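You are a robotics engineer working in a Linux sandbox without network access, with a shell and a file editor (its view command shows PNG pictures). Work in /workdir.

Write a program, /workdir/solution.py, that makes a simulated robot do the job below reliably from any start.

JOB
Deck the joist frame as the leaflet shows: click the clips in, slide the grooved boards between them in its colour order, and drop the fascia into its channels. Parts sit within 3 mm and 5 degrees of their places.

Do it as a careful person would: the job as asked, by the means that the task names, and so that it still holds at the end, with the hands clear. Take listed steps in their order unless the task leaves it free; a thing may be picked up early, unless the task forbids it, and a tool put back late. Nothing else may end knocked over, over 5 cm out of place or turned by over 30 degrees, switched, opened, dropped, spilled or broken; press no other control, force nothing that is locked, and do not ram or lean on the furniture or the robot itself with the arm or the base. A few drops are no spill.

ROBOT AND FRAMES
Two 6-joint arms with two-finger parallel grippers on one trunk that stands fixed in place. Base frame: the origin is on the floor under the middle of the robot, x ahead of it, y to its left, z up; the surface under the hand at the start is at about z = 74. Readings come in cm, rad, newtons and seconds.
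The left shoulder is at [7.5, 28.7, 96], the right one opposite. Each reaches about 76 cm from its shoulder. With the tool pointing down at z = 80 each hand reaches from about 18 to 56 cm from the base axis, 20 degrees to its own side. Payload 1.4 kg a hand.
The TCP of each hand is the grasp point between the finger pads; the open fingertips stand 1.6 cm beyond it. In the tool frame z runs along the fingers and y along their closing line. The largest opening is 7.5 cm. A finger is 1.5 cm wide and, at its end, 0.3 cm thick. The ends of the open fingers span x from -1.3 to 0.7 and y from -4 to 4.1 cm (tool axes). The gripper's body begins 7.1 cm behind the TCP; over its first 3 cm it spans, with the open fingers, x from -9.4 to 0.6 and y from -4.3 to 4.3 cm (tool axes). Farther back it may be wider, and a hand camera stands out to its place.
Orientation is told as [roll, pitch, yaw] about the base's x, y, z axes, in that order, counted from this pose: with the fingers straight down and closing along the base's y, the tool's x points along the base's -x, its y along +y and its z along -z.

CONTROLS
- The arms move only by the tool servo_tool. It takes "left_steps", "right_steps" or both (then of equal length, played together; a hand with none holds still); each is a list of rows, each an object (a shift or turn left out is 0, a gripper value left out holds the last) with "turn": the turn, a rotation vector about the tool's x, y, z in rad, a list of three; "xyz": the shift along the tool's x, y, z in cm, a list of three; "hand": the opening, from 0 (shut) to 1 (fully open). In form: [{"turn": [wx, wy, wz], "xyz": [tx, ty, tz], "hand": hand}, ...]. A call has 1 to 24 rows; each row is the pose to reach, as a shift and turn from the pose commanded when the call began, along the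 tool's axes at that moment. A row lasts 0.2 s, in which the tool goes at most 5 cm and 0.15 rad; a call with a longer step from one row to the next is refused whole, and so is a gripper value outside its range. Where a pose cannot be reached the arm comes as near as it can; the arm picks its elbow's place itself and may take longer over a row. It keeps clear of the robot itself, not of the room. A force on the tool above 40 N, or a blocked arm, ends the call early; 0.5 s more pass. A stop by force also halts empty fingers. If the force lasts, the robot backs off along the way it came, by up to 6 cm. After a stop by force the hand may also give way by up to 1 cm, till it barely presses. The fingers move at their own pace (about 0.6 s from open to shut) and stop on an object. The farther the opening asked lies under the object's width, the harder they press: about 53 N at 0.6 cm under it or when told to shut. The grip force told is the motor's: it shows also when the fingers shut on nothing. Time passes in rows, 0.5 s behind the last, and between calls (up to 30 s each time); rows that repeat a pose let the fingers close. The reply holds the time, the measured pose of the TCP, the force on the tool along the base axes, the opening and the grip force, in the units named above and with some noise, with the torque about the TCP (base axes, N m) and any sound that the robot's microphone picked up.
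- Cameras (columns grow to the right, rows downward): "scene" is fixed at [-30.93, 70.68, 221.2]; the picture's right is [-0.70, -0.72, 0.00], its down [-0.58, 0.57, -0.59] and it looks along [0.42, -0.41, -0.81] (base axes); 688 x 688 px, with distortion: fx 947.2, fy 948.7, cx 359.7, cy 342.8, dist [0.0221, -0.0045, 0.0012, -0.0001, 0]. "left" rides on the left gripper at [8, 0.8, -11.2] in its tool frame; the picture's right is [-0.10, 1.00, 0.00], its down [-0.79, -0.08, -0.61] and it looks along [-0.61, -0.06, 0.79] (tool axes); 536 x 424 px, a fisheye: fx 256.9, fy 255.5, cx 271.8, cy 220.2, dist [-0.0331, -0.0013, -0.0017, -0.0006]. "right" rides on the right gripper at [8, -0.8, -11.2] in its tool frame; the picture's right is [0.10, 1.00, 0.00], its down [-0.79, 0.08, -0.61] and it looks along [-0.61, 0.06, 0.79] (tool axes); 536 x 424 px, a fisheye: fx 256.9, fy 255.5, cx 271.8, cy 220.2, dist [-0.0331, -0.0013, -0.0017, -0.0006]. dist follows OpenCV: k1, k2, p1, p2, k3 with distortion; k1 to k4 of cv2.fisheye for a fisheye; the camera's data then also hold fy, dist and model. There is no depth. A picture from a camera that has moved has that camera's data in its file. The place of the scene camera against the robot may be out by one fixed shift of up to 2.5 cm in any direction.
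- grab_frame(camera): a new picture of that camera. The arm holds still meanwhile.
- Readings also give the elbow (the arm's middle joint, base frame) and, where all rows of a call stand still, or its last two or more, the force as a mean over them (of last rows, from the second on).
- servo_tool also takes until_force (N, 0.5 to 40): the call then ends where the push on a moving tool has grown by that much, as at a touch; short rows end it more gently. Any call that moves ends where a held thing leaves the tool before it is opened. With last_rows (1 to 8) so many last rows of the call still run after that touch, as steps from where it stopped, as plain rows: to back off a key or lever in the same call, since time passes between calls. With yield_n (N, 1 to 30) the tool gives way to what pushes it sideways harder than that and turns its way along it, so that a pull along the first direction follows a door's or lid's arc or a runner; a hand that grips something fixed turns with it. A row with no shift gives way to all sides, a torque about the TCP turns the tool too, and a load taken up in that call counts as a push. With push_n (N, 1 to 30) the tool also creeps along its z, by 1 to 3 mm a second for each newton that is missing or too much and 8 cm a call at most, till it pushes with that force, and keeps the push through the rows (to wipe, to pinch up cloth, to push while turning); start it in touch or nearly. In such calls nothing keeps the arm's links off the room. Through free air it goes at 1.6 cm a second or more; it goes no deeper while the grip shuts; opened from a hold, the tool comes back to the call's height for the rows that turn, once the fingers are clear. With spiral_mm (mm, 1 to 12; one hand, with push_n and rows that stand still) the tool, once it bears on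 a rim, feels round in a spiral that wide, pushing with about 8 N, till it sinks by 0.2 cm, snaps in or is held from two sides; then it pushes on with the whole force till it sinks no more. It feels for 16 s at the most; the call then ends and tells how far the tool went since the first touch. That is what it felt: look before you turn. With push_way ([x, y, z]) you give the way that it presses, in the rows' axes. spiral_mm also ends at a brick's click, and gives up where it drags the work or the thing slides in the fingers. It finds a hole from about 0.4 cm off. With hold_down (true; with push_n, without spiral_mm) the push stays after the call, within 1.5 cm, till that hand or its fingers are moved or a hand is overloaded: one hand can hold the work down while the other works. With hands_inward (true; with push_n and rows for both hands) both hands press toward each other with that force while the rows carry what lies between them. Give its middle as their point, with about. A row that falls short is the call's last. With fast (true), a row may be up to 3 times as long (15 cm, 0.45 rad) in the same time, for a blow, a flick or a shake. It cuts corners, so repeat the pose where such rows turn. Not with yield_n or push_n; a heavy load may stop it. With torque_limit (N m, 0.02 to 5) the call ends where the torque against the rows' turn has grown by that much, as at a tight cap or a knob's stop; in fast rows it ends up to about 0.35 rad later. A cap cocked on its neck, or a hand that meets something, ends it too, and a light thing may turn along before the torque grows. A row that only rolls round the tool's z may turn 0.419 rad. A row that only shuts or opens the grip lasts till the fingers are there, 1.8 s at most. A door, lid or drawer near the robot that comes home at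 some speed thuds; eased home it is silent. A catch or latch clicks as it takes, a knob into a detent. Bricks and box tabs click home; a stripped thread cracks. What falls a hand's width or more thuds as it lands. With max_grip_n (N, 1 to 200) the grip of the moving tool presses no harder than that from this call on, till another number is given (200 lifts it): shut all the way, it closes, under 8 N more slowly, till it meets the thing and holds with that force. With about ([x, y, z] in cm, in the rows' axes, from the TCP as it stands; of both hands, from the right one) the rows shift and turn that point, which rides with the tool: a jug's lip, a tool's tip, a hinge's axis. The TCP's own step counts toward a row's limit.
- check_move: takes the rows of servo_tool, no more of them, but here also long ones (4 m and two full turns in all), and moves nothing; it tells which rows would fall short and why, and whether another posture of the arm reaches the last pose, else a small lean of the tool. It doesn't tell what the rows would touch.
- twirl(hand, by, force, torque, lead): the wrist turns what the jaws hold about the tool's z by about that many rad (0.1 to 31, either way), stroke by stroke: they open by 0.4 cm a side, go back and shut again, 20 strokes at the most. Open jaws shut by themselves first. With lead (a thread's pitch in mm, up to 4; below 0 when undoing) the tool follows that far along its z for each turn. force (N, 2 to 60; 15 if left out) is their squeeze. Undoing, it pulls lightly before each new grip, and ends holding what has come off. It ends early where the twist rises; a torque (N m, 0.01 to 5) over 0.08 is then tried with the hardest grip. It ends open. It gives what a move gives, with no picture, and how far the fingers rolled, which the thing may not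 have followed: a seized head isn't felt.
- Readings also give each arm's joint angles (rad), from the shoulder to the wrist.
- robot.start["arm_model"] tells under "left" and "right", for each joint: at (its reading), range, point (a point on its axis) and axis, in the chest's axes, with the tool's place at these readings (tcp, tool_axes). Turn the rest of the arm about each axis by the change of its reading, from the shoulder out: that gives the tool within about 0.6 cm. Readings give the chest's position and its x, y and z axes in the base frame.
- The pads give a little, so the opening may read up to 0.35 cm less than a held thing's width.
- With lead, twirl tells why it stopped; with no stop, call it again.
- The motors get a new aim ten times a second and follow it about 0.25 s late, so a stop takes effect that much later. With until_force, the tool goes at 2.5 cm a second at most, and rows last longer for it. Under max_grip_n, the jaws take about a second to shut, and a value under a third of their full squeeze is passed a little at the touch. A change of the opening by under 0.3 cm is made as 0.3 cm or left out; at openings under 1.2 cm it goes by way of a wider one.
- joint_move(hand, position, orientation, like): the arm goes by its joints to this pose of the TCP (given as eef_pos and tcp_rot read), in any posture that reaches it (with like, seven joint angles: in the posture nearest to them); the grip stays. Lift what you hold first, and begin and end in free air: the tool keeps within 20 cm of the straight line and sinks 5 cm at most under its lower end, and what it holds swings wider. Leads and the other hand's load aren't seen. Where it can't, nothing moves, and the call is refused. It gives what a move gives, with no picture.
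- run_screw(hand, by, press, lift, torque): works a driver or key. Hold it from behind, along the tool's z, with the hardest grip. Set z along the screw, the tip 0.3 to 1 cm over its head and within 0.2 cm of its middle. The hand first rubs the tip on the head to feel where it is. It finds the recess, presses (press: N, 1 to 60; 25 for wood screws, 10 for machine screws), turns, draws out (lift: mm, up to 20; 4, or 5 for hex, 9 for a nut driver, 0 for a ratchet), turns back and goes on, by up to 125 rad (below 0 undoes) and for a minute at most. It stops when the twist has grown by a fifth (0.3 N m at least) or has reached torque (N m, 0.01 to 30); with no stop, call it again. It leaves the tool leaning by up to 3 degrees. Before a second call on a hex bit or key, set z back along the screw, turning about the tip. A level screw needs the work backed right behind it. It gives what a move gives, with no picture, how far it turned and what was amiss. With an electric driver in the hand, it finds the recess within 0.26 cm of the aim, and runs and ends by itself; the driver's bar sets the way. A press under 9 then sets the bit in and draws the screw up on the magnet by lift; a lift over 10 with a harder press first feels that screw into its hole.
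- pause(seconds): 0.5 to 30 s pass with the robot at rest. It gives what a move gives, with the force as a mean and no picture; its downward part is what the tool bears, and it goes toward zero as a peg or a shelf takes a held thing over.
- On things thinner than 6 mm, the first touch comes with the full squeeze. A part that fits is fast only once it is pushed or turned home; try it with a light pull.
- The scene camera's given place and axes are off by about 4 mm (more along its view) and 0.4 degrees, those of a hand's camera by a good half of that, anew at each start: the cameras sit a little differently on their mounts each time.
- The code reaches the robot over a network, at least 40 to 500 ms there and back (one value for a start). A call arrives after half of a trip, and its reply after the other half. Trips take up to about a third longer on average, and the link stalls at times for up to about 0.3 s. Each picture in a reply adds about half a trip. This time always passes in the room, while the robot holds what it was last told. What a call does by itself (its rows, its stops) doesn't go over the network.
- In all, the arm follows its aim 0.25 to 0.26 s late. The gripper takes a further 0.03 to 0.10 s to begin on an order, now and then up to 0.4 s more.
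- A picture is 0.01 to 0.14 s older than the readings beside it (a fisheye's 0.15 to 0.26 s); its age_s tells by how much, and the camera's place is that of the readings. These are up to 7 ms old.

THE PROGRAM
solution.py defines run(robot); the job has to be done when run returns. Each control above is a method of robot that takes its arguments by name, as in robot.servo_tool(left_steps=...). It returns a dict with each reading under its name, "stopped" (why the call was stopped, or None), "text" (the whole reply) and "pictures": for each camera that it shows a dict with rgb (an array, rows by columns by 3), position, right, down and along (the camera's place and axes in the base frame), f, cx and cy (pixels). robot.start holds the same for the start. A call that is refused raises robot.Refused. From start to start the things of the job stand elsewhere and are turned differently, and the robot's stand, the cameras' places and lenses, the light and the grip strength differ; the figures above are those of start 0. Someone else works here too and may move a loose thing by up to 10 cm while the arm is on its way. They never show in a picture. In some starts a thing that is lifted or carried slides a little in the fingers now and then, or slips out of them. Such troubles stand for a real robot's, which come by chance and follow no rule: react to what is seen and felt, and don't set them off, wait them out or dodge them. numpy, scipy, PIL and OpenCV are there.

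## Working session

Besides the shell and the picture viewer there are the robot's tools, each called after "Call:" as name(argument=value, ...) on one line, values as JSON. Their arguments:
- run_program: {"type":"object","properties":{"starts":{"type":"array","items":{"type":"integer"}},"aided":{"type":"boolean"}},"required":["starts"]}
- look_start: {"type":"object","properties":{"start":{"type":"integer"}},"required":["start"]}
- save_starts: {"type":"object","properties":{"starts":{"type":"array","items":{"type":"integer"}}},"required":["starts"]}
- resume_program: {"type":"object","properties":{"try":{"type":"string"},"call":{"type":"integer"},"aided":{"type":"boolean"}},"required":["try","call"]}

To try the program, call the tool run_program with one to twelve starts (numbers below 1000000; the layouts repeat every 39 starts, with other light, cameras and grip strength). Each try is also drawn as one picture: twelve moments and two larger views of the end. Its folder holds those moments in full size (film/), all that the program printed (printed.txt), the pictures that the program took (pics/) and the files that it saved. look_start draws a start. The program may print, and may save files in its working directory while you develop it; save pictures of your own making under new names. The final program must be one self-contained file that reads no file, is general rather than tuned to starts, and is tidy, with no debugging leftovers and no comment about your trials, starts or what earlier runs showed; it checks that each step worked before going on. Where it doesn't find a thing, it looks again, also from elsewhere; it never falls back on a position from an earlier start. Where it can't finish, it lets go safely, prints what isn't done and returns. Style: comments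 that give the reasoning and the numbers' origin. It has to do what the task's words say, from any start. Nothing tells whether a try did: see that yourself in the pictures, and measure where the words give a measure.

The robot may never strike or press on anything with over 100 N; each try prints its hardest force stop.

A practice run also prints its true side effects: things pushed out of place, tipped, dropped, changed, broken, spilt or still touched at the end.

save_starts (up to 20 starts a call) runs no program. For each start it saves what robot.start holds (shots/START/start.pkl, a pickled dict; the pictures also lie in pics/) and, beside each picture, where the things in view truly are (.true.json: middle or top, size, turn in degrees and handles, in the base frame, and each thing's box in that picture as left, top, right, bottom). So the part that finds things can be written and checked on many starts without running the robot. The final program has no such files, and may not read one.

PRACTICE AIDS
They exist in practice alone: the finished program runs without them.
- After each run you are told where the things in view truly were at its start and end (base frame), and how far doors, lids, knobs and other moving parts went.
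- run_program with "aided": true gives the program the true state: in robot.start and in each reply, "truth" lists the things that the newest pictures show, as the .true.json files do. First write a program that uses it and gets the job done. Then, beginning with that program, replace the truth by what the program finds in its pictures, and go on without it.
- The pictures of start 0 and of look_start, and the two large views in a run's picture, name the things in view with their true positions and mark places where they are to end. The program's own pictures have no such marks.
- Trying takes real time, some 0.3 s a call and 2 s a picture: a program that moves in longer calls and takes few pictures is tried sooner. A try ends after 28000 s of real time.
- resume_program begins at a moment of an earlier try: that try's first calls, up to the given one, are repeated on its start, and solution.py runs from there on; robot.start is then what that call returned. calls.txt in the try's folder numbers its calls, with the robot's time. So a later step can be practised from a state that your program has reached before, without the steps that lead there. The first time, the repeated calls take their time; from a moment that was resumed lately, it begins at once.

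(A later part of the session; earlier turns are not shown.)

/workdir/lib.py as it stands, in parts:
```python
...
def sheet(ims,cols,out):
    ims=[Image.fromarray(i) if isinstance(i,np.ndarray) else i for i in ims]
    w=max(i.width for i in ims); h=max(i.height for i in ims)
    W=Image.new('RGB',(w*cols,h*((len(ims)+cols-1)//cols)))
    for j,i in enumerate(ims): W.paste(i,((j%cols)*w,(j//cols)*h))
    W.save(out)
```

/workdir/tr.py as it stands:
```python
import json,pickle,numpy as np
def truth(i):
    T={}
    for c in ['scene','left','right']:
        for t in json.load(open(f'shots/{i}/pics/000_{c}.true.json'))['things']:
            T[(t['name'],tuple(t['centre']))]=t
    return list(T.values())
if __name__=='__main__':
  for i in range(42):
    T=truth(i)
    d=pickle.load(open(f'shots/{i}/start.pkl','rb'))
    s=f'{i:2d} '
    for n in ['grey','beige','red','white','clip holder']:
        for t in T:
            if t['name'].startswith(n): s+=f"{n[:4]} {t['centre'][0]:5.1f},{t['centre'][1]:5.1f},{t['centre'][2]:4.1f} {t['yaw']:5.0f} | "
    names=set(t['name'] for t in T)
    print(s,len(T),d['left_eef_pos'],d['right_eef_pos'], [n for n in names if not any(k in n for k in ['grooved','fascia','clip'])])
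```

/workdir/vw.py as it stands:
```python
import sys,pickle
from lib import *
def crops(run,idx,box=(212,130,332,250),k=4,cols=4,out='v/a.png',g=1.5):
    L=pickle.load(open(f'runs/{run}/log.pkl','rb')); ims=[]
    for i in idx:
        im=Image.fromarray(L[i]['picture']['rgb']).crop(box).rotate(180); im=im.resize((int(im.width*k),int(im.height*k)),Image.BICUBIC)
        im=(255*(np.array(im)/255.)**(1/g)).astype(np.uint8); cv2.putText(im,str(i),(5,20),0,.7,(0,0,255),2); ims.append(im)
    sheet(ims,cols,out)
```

View /workdir/start0/pics/000_scene.png

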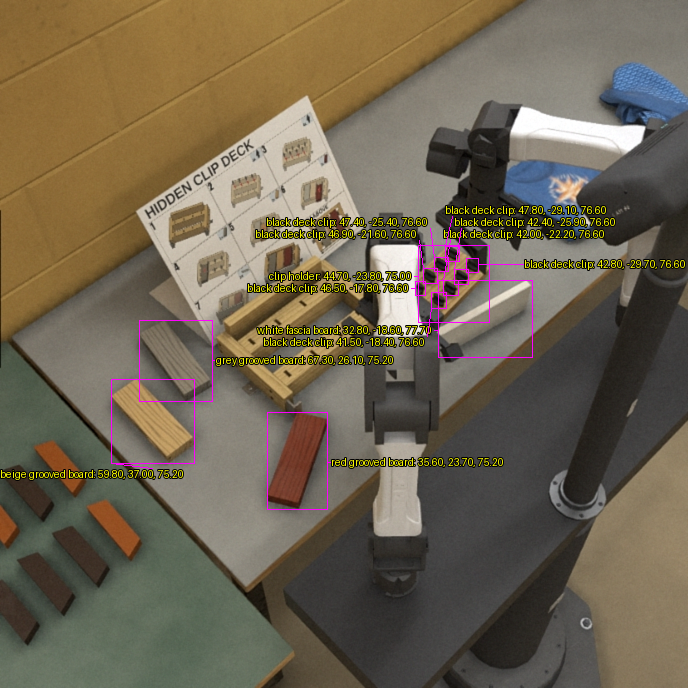

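```bash
cd /workdir; python tr.py | cut -c1-220; cat shots/4/pics/000_scene.true.json | head -60
```

```text
 0 grey  67.3, 26.1,75.2   -98 | beig  59.8, 37.0,75.2   -91 | red  35.6, 23.7,75.2    30 | whit  32.8,-18.6,77.7  -101 | clip  44.7,-23.8,75.0   -84 |  13 [26.23, 7.44, 99.01] [28.67, -17.06, 101.79] []
 1 grey  54.5, 26.0,75.2   -96 | beig  67.2, 35.1,75.2   -98 | red  34.0, 25.9,75.2   -14 | whit  33.8,-10.9,77.7   -68 | clip  52.0,-19.5,75.0   -98 |  15 [26.23, 7.78, 98.94] [24.82, -47.84, 98.96] ['folded blue t-shir
 2 grey  52.5, 23.2,75.2   -91 | beig  56.6, 33.4,75.2   -80 | red  30.3, 19.3,75.2  -166 | whit  28.1,-19.4,77.7   -83 | clip  42.8,-30.3,75.0   -78 |  15 [27.27, 2.59, 101.22] [20.98, -50.61, 103.38] ['folded blue t-sh
 3 grey  47.0, 27.7,75.2   -82 | beig  51.9, 38.5,75.2   -93 | red  25.1, 28.2,75.2   -22 | whit  23.6,-23.0,77.7   -80 | clip  36.0,-19.0,75.0   -86 |  14 [26.83, 5.48, 99.03] [29.83, -15.22, 101.83] ['deck leaflet']
 4 grey  55.1, 32.5,75.2   -78 | beig  64.8, 42.7,75.2   -98 | red  35.0, 32.4,75.2    -1 | whit  27.4, -7.6,77.7   -90 |  14 [25.88, 8.51, 99.02] [25.51, -46.97, 102.02] ['folded blue t-shirt']
 5 grey  46.1, 33.2,75.2   -94 | beig  55.3, 44.5,75.2   -87 | red  26.1, 31.7,75.2    -4 | whit  25.0, -5.4,77.7   -88 | clip  40.6,-17.8,75.0  -130 |  14 [29.8, 15.44, 99.09] [29.82, -15.06, 98.97] ['deck leaflet']
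 6 grey  45.6, 21.7,75.2   -78 | beig  56.4, 31.6,75.2   -92 | red  26.8, 21.3,75.2   -25 | whit  28.1,-26.2,77.7  -101 | clip  47.0,-30.5,75.0   -76 |  15 [27.05, 4.44, 99.03] [20.52, -51.91, 98.93] ['folded blue t-shir
 7 grey  64.2, 30.3,75.2   -96 | beig  53.3, 44.6,75.2    33 | red  32.0, 35.9,75.2     8 | whit  36.0, -9.5,77.7   -85 | clip  50.9,-20.6,75.0   -95 |  15 [31.32, 11.59, 99.04] [25.66, -47.39, 99.14] ['folded blue t-shi
 8 grey  60.9, 27.0,75.2   -79 | beig  57.9, 39.8,75.2   -91 | red  38.9, 31.4,75.2   139 | whit  35.5,-16.6,77.7  -109 | clip  48.0,-24.0,75.0   -88 |  15 [26.15, 8.21, 102.52] [23.92, -48.96, 101.18] ['folded blue t-sh
 9 grey  49.5, 36.5,75.2   -71 | beig  49.6, 50.0,75.2   -93 | red  29.5, 42.3,75.2   -18 | whit  29.9, -3.2,77.7  -103 | clip  47.4,-15.8,75.0   -61 |  15 [29.3, 15.85, 101.64] [27.1, -44.7, 98.74] ['folded blue t-shirt
10 grey  63.1, 26.1,75.2   -89 | beig  64.3, 37.9,75.2   -87 | red  42.8, 31.8,75.2   172 | whit  35.0,-22.7,77.7   -86 | clip  50.6,-23.2,75.0   -71 |  15 [26.16, 6.58, 99.04] [23.74, -49.09, 98.98] ['folded blue t-shir
11 grey  63.3, 19.1,75.2   -89 | beig  62.1, 28.2,75.2   -77 | red  40.1, 16.9,75.2    21 | whit  38.4,-32.1,77.7   -67 |  14 [27.1, 2.52, 98.99] [20.21, -51.99, 98.95] ['folded blue t-shirt']
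12 grey  68.7, 27.1,75.2   -94 | beig  59.2, 36.4,75.2   -79 | red  34.8, 27.7,75.2   -10 | whit  40.2,-30.4,77.7  -111 | clip  53.1,-27.0,75.0   -92 |  15 [27.39, 3.89, 99.14] [35.16, -25.17, 98.99] ['folded blue t-shir
13 grey  50.6, 25.6,75.2   -83 | beig  59.9, 35.3,75.2    99 | red  29.4, 20.9,75.2    29 | whit  28.3,-20.7,77.7   -98 | clip  43.8,-21.2,75.0  -127 |  15 [25.85, 8.17, 99.06] [32.42, -22.64, 99.01] ['folded blue t-shir
14 grey  45.2, 26.1,75.2   -90 | beig  57.8, 35.4,75.2  -102 | red  27.1, 19.8,75.2    11 | whit  20.4,-14.8,77.7   -87 | clip  41.2,-20.5,75.0  -104 |  15 [26.13, 8.46, 98.94] [24.02, -48.91, 98.87] ['folded blue t-shir
15 grey  52.3, 16.8,75.2   -98 | beig  52.1, 29.4,75.2   -89 | red  25.5, 16.5,75.2   -30 | whit  20.8,-22.6,77.7  -100 | clip  38.4,-32.5,75.0   -63 |  15 [27.27, -0.18, 99.11] [30.14, -31.95, 99.0] ['folded blue t-shir
16 grey  65.9, 17.6,75.2   -80 | beig  57.1, 28.8,75.2   -91 | red  36.0, 13.6,75.2   161 | whit  32.4,-34.8,77.7   -88 | clip  46.8,-33.3,75.0   -56 |  13 [27.16, 0.65, 99.14] [31.35, -23.97, 101.68] []
17 grey  62.7, 22.9,75.2   -88 | beig  62.8, 33.9,75.2   -85 | red  42.9, 29.1,75.2    22 | whit  28.6,-23.3,77.7   -95 | clip  49.2,-25.9,75.0   -97 |  13 [27.51, 3.76, 99.24] [34.97, -25.71, 99.01] []
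18 grey  55.5, 20.1,75.2   -81 | beig  64.0, 32.7,75.2    82 | red  34.6, 24.2,75.2   -25 | whit  29.5,-27.8,77.7   -91 |  14 [27.14, 4.01, 99.02] [21.76, -50.31, 102.38] ['folded blue t-shirt']
19 grey  56.6, 25.5,75.2   -94 | beig  56.0, 36.5,75.2  -108 | red  38.2, 28.1,75.2    22 | whit  43.2,-25.7,77.7   -98 |  14 [26.47, 6.46, 99.05] [23.85, -49.12, 98.86] ['folded blue t-shirt']
20 grey  45.9, 26.6,75.2   -93 | beig  45.3, 35.7,75.2   -91 | red  25.7, 22.2,75.2    13 | whit  24.2,-18.5,77.7   -92 | clip  35.7,-21.7,75.0   -99 |  15 [27.04, 4.44, 98.96] [34.07, -25.63, 101.67] ['folded blue t-shi
21 grey  56.7, 18.4,75.2   -86 | beig  61.2, 28.3,75.2   -83 | red  31.5, 12.5,75.2    18 | whit  34.9,-20.6,77.7   -62 | clip  52.2,-36.0,75.0  -116 |  15 [27.45, 0.8, 99.05] [20.28, -51.86, 101.55] ['folded blue t-shir
22 grey  44.4, 20.9,75.2   -96 | beig  43.7, 30.4,75.2   -89 | red  22.4, 25.3,75.2     7 | whit  26.7,-27.6,77.7  -122 | clip  46.1,-31.7,75.0   -86 |  13 [27.26, 2.56, 99.05] [29.98, -25.64, 102.81] []
23 grey  44.9, 27.2,75.2   -87 | beig  43.7, 39.5,75.2   -89 | red  29.2, 21.3,75.2     3 | whit  23.9,-27.3,77.7  -110 | clip  38.4,-22.5,75.0   -68 |  15 [27.41, 3.66, 99.0] [32.34, -22.66, 99.03] ['folded blue t-shirt
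24 grey  50.3, 20.7,75.2   -87 | beig  55.5, 32.1,75.2  -114 | red  30.2, 28.8,75.2     3 | whit  26.3,-20.9,77.7  -107 | clip  38.5,-26.7,75.0   -93 |  13 [26.68, 5.7, 99.04] [32.76, -27.38, 102.55] []
25 grey  61.4, 23.9,75.2   -89 | beig  55.1, 34.8,75.2   -87 | red  41.1, 27.0,75.2     7 | whit  35.8,-16.3,77.7   -85 | clip  52.0,-30.1,75.0   -79 |  15 [26.23, 7.53, 101.33] [22.55, -50.42, 99.11] ['folded blue t-shi
26 grey  55.2, 37.1,75.2   -82 | beig  58.4, 49.8,75.2   -94 | red  33.6, 31.2,75.2   -10 | whit  27.7, -5.3,77.7   -71 | clip  42.0,-11.5,75.0   -98 |  15 [30.42, 13.62, 99.03] [27.6, -43.83, 101.08] ['folded blue t-shi
27 grey  58.7, 26.5,75.2   -94 | beig  60.8, 36.7,75.2    91 | red  38.5, 34.7,75.2   -37 | whit  36.8,-16.2,77.7   -95 | clip  52.1,-21.8,75.0  -110 |  13 [31.31, 11.93, 98.98] [27.67, -18.92, 102.36] []
28 grey  49.0, 15.6,75.2   -85 | beig  56.5, 29.8,75.2   -87 | red  29.0, 17.9,75.2    16 | whit  28.8,-30.0,77.7   -83 | clip  50.5,-33.7,75.0  -111 |  15 [27.29, -1.13, 99.09] [18.94, -52.48, 99.04] ['folded blue t-shi
29 grey  47.7, 32.5,75.2   -89 | beig  48.0, 42.7,75.2  -101 | red  23.8, 26.0,75.2   -15 | whit  24.8,-14.0,77.7  -103 | clip  42.2,-16.7,75.0   -67 |  14 [31.58, 11.21, 99.03] [30.2, -14.89, 99.17] ['deck leaflet']
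30 grey  46.2, 31.5,75.2   -97 | beig  50.8, 41.1,75.2   -93 | red  32.9, 37.4,75.2     0 | whit  23.6,-16.8,77.7   -82 | clip  39.2,-17.8,75.0   -74 |  13 [26.07, 8.45, 99.02] [30.23, -14.29, 98.99] []
31 grey  48.4, 31.8,75.2  -101 | beig  49.3, 42.2,75.2   -96 | red  28.5, 37.9,75.2    17 | whit  26.3, -8.3,77.7   -60 | clip  49.1,-18.7,75.0  -105 |  15 [26.55, 7.58, 101.51] [25.92, -46.69, 98.98] ['folded blue t-shi
32 grey  61.5, 20.8,75.2   -95 | beig  67.4, 31.0,75.2  -103 | red  37.5, 27.1,75.2   -62 | whit  30.6,-24.2,77.7   -86 | clip  45.9,-29.3,75.0   -74 |  15 [27.21, 3.59, 99.06] [21.47, -51.17, 98.99] ['folded blue t-shir
33 grey  59.1, 25.7,75.2   -81 | beig  59.4, 37.6,75.2   103 | red  37.5, 22.5,75.2    99 | whit  33.8,-17.6,77.7   -75 | clip  49.2,-22.4,75.0  -109 |  15 [25.98, 8.45, 99.04] [24.02, -48.81, 101.27] ['folded blue t-shi
34 grey  51.4, 32.9,75.2   -87 | beig  62.9, 42.4,75.2   -78 | red  29.2, 39.0,75.2    24 | whit  26.5, -7.3,77.7   -91 | clip  42.2,-21.4,75.0  -104 |  15 [30.92, 12.44, 99.03] [25.58, -47.18, 98.88] ['folded blue t-shi
35 grey  50.6, 21.6,75.2   -95 | beig  54.9, 31.9,75.2  -105 | red  22.8, 16.4,75.2     9 | whit  27.3,-25.6,77.7   -90 | clip  39.4,-31.8,75.0   -74 |  15 [27.4, 1.17, 99.03] [33.62, -26.08, 99.01] ['folded blue t-shirt
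36 grey  45.7, 17.4,75.2   -88 | beig  51.2, 27.6,75.2  -109 | red  30.0, 21.3,75.2   -10 | whit  24.9,-25.5,77.7   -61 | clip  42.2,-34.9,75.0  -105 |  16 [27.22, -0.51, 99.08] [30.64, -37.91, 99.0] ['folded blue t-shir
37 grey  50.7, 38.4,75.2   -87 | beig  50.1, 49.0,75.2   -89 | red  32.1, 39.4,75.2  -136 | whit  29.0,-14.9,77.7   -98 | clip  48.4,-10.3,75.0   -88 |  16 [30.67, 12.87, 99.03] [27.47, -44.85, 98.78] ['folded blue t-shi
38 grey  57.3, 21.1,75.2   -84 | beig  54.2, 30.2,75.2   -93 | red  34.9, 15.9,75.2     5 | whit  33.5,-17.7,77.7   -65 | clip  50.9,-28.2,75.0   -95 |  13 [27.14, 5.3, 98.17] [30.38, -25.11, 98.98] []
39 grey  67.3, 26.1,75.2   -98 | beig  59.8, 37.1,75.2   -91 | red  35.6, 23.8,75.2    30 | whit  32.8,-18.5,77.7  -101 | clip  44.7,-23.7,75.0   -83 |  15 [26.6, 5.74, 99.01] [23.68, -48.91, 98.84] ['folded blue t-shirt
40 grey  54.5, 26.0,75.2   -96 | beig  67.2, 35.1,75.2   -98 | red  34.0, 25.9,75.2   -14 | whit  33.8,-10.9,77.7   -68 | clip  52.0,-19.5,75.0   -98 |  15 [30.83, 12.19, 99.05] [24.93, -47.8, 98.94] ['folded blue t-shir
41 grey  52.5, 23.2,75.2   -91 | beig  56.6, 33.4,75.2   -80 | red  30.3, 19.3,75.2  -166 | whit  28.1,-19.4,77.7   -83 | clip  42.8,-30.3,75.0   -78 |  13 [26.92, 5.2, 99.04] [31.85, -23.31, 99.0] []
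{"time_s": 0.0, "things": [{"name": "grey grooved board", "centre": [55.1, 32.5, 75.2], "size": [5.6, 17.0, 2.5], "yaw": -78.0, "tilt": 0, "foot_top_z": [74.0, 76.5], "box": [233, 206, 353, 287]}, {"name": "beige grooved board", "centre": [64.8, 42.7, 75.2], "size": [5.6, 17.0, 2.5], "yaw": -98.0, "tilt": 0, "foot_top_z": [74.0, 76.5], "box": [268, 159, 385, 215]}, {"name": "red grooved board", "centre": [35.0, 32.4, 75.2], "size": [5.6, 17.0, 2.5], "yaw": -1.0, "tilt": 0, "foot_top_z": [74.0, 76.5], "box": [125, 260, 199, 344]}, {"name": "white fascia board", "centre": [27.4, -7.6, 77.7], "size": [25.6, 1.6, 7.5], "yaw": -90.0, "tilt": 0, "foot_top_z": [74.0, 81.5], "box": [152, 426, 220, 550]}, {"name": "black deck clip", "centre": [49.3, -16.4, 76.6], "size": [1.9, 2.6, 3.7], "yaw": -79.0, "tilt": 0, "foot_top_z": [74.8, 78.4], "box": [409, 512, 435, 538]}, {"name": "black deck clip", "centre": [50.1, -20.2, 76.6], "size": [1.9, 2.6, 3.7], "yaw": -79.0, "tilt": 0, "foot_top_z": [74.8, 78.4], "box": [431, 537, 457, 563]}, {"name": "black deck clip", "centre": [50.8, -23.9, 76.6], "size": [1.9, 2.6, 3.7], "yaw": -79.0, "tilt": 0, "foot_top_z": [74.8, 78.4], "box": [454, 563, 481, 589]}, {"name": "black deck clip", "centre": [51.6, -27.6, 76.6], "size": [1.9, 2.6, 3.7], "yaw": -79.0, "tilt": 0, "foot_top_z": [74.8, 78.4], "box": [479, 590, 506, 616]}, {"name": "black deck clip", "centre": [54.2, -15.5, 76.6], "size": [1.9, 2.6, 3.7], "yaw": -79.0, "tilt": 0, "foot_top_z": [74.8, 78.4], "box": [444, 488, 469, 513]}, {"name": "black deck clip", "centre": [55.0, -19.2, 76.6], "size": [1.9, 2.6, 3.7], "yaw": -79.0, "tilt": 0, "foot_top_z": [74.8, 78.4], "box": [467, 512, 492, 538]}, {"name": "black deck clip", "centre": [55.7, -22.9, 76.6], "size": [1.9, 2.6, 3.7], "yaw": -79.0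, "tilt": 0, "foot_top_z": [74.8, 78.4], "box": [490, 537, 516, 563]}, {"name": "black deck clip", "centre": [56.5, -26.6, 76.6], "size": [1.9, 2.6, 3.7], "yaw": -79.0, "tilt": 0, "foot_top_z": [74.8, 78.4], "box": [515, 563, 541, 590]}, {"name": "folded blue t-shirt", "centre": [44.7, -55.2, 77.1], "size": [21.5, 24.4, 2.1], "yaw": -89.0, "tilt": 0, "foot_top_z": [75.9, 78.3]}, {"name": "folded blue t-shirt", "centre": [45.0, -54.8, 75.0], "size": [21.5, 24.4, 2.1], "yaw": -91.0, "tilt": 0, "foot_top_z": [73.8, 76.2]}]}
```

```bash
cd /workdir; python -c "
from vw import *
crops('007_start4',[0,1,2,9,13,15],box=(0,0,536,424),k=1.2,cols=3,g=1.2)"; cat runs/007_start4/printed.txt | cut -c1-200 | head -70
```

```text
   l t=2.4 n=9 at [36.02 30.17 98.88] lag [ 0.02  0.17 -0.12] F [ 0.4 -0.7  0.7] gap 7.5   
   pic 0 left
calib left 1.0 72 [  7.91   0.88 -11.18] [-37.5    0.17  95.59]
   r t=5.1 n=10 at [ 38.04 -24.85  97.17] lag [0.04 0.15 0.17] F [ 0.1 -0.2  0.6] gap 7.5   
   pic 1 right
calib right 1.0 72 [  7.86  -0.94 -10.97] [-37.67  -0.11  84.26]
   r t=7.5 n=8 at [ 48.79 -16.51  85.6 ] lag [ 0.01 -0.02  0.11] F [-1.2 -0.6 -1.1] gap 1.76   
   pic 2 right
holder 1.0 112 [-0.05  0.    0.49] [ 0.69 -1.88 -0.57] tip [-2.49  5.69  8.62] [179.68  27.3  179.04]
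   r t=9.0 n=4 at [ 48.75 -16.44  81.15] lag [-0.04  0.06  0.15] F [-0.6  0.  -0.2] gap 1.76   
   pic 3 right
holder 0.9883720930232558 86 [-0.06  0.11  0.42] [ 0.53 -1.88 -0.57] tip [-2.52  5.86  3.58] [-179.77   24.92  179.87]
   r t=10.4 n=3 at [ 48.87 -16.4   80.9 ] lag [0.05 0.15 0.36] F [0.3 0.  0. ] gap 1.76   
   pic 4 right
holder 1.0 85 [-0.11  0.19  0.43] [ 0.68 -1.9  -0.33] tip [-2.43  5.86  3.42] [-179.8    25.2  -179.94]
   r t=11.7 n=3 at [ 48.82 -16.55  79.24] lag [0.08 0.09 0.41] F [ 0.2 -0.2  0.8] gap 1.76   
   pic 5 right
holder 1.0 79 [-0.11  0.23  0.43] [ 0.61 -2.02 -0.35] tip [-2.45  5.67  1.75] [-179.7    25.3  -179.86]
   r t=13.1 n=3 at [ 48.9  -16.49  79.23] lag [0.21 0.1  0.45] F [0.2 0.  1. ] gap 1.76   
   pic 6 right
holder 1.0 79 [-0.1   0.23  0.41] [ 0.51 -1.98 -0.42] tip [-2.37  5.68  1.72] [-179.84   25.54 -179.95]
   r t=14.8 n=3 at [ 49.07 -16.43  79.28] lag [0.37 0.16 0.52] F [ 0.5 -0.1  2.4] gap 0.56   
   pic 7 right
holder 1.0 89 [-0.11  0.21  0.44] [ 0.68 -2.02 -0.3 ] tip [-2.2   5.7   1.83] [179.81  26.   179.98]
   r t=16.8 n=6 at [ 48.63 -16.59  82.1 ] lag [-0.16 -0.1  -0.39] F [-0.1 -0.9 -1. ] gap 0.56   
   pic 8 right
holder 1.0 99 [0.18 0.29 0.39] [ 0.62 -1.98 -1.55] tip [-2.38  5.64  4.55] [-179.97   24.34  178.86]
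   r t=19.6 n=10 at [41.92 -2.88 90.14] lag [-0.08  0.12  0.14] F [-0.8 -0.1 -0.3] gap 0.56   
   pic 9 right
   l t=23.7 n=17 at [41.63  4.92 91.55] lag [-0.37 -0.08  0.05] F [-1.6  1.3  0.1] gap 7.5   
   pic 10 left
   l t=25.8 n=7 at [39.71  4.46 91.57] lag [-0.29 -0.04  0.07] F [-1.1  0.6  0.4] gap 7.5   
   pic 11 left
   l t=27.7 n=8 at [42.21  5.98 91.35] lag [0.21 1.98 0.35] F [-1.7  3.5  0.7] gap 7.5   ['left hand out of reach, approached as far as the arm can: row 6 (row 6: the arm would meet the other arm; sho
   pic 12 left
   l t=31.9 n=17 at [36.23 29.24 98.48] lag [ 0.23 -0.76 -0.52] F [3.3 0.5 1.5] gap 7.5   
   r t=33.5 n=5 at [47.9   0.13 87.38] lag [-0.01 -0.02  0.19] F [-2.1 -1.9 -0.4] gap 0.56   
   pic 13 right
frame 0.9895104895104895 286 [0.06 0.21 0.12] [ 0.59 -1.96 -0.2 ] clip [-0.11 -0.09  4.92] [ 0.03 -0.46  1.06]
   r t=35.1 n=3 at [47.67  0.23 84.54] lag [-0.24  0.08  0.15] F [-4.9 -4.8 -0.6] gap 0.56   
   pic 14 right
frame 0.9817518248175182 274 [0.18 0.05 0.1 ] [ 0.6  -1.9  -0.21] clip [-0.13 -0.08  2.32] [-0.05  0.06  0.31]
   r t=36.5 n=3 at [48.    0.13 83.97] lag [-0.16  0.05  0.32] F [-0.3  0.1  0.4] gap 0.56   
   pic 15 right
frame 0.9669117647058824 272 [0.08 0.1  0.08] [ 0.61 -1.95 -0.12] clip [-0.01  0.04  1.75] [ 0.02 -0.05  0.25]
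   r t=37.9 n=3 at [47.91  0.14 83.72] lag [-0.16  0.05  0.24] F [-1.2 -0.1 -0.5] gap 0.56   
   pic 16 right
frame 0.9666666666666667 270 [0.09 0.13 0.07] [ 0.56 -1.89 -0.05] clip [0.   0.02 1.52] [-0.09  0.13  0.3 ]
   r t=39.3 n=3 at [47.89  0.18 83.71] lag [-0.19  0.08  0.16] F [ 0.4 -0.2  0.3] gap 0.56   
   pic 17 right
frame 0.9629629629629629 270 [0.12 0.12 0.07] [ 0.55 -1.88 -0.11] clip [-0.    0.01  1.51] [-0.1   0.14  0.3 ]
   r t=40.7 n=3 at [48.02  0.19 83.44] lag [-0.09  0.1   0.29] F [0.  0.6 1.8] gap 0.56   
   pic 18 right
frame 0.966542750929368 269 [0.09 0.13 0.1 ] [ 0.57 -1.89 -0.16] clip [0.08 0.06 1.28] [ 0.09 -0.1   0.26]
   r t=42.1 n=3 at [48.    0.2  83.46] lag [-0.08  0.1   0.68] F [0.2 0.3 2.2] gap 0.56   
   pic 19 right
frame 0.966542750929368 269 [0.08 0.13 0.12] [ 0.57 -1.91 -0.05] clip [0.08 0.06 1.28] [ 0.09 -0.12  0.25]
   r t=43.5 n=3 at [47.99  0.21 83.45] lag [-0.08  0.11  1.05] F [1.  0.3 4.8] gap 0.56   
   pic 20 right
frame 0.9739776951672863 269 [0.08 0.12 0.14] [ 0.58 -1.93 -0.05] clip [0.09 0.06 1.28] [ 0.1  -0.14  0.25]
   r t=44.8 n=3 at [47.99  0.2  83.47] lag [-0.08  0.11  1.45] F [1.5 1.5 6.4] gap 0.56   
   pic 21 right
frame 0.9703703703703703 270 [0.09 0.13 0.15] [ 0.57 -1.9  -0.05] clip [0.09 0.07 1.29] [ 0.09 -0.17  0.25]
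   r t=46.2 n=3 at [47.98  0.22 83.44] lag [-0.1   0.12  1.81] F [0.1 2.  9.7] gap 0.56   
   pic 22 right
frame 0.9703703703703703 270 [0.11 0.12 0.18] [ 0.6  -1.95 -0.04] clip [0.1  0.07 1.28] [ 0.12 -0.22  0.26]
   r t=47.6 n=3 at [48.    0.22 83.48] lag [-0.1   0.13  2.22] F [1.2 2.3 9.8] gap 0.56   
   pic 23 right
frame 0.9703703703703703 270 [0.12 0.11 0.17] [ 0.54 -1.91 -0.1 ] clip [0.11 0.08 1.28] [ 0.16 -0.29  0.25]
   r t=49.0 n=3 at [48.02  0.21 83.45] lag [-0.09  0.13  2.6 ] F [ 1.1  1.7 11.2] gap 0.56   
```

View /workdir/v/a.png

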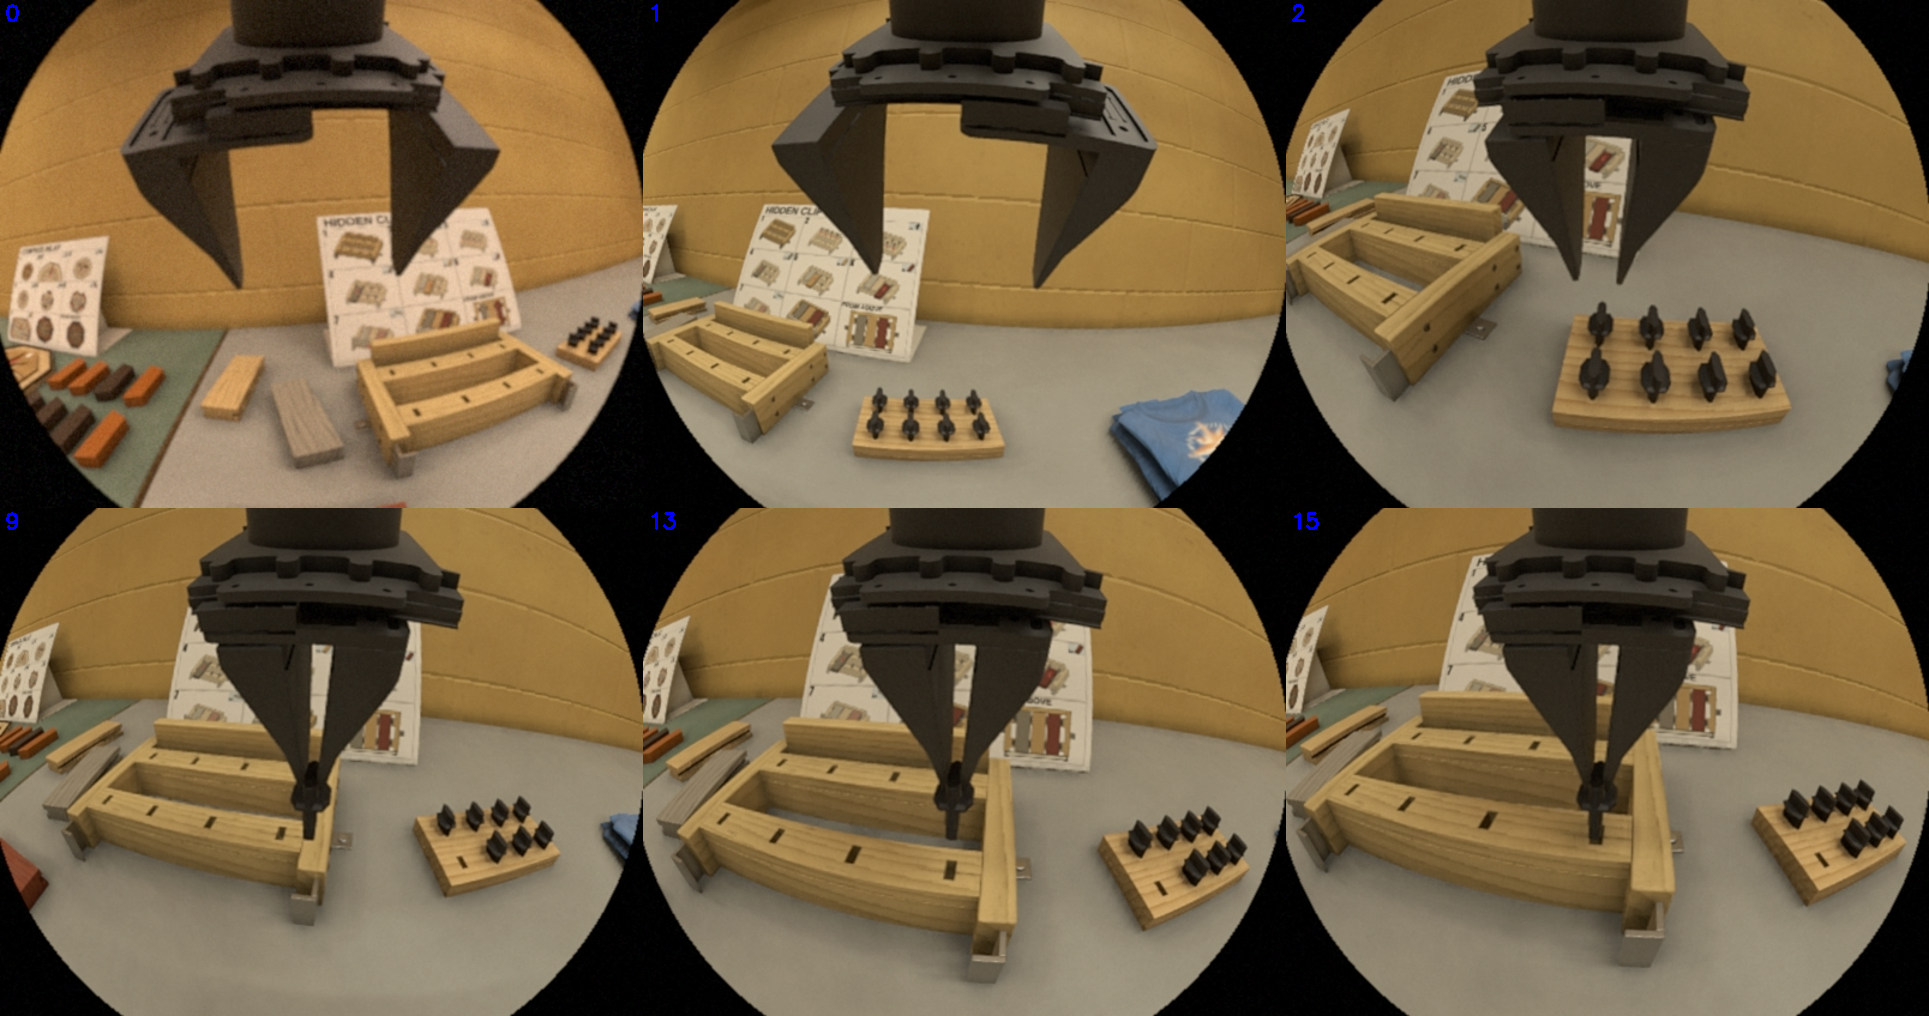

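```bash
cd /workdir; python -c "
from lib import *
ims=[Image.open(f'shots/{i}/pics/000_left.png').rotate(180).crop((0,90,536,424)) for i in (0,3,7,9,11,16,22,26,33,12,20,28)]
sheet(ims,3,'v/a.png')"
```

```text
(no output)
```

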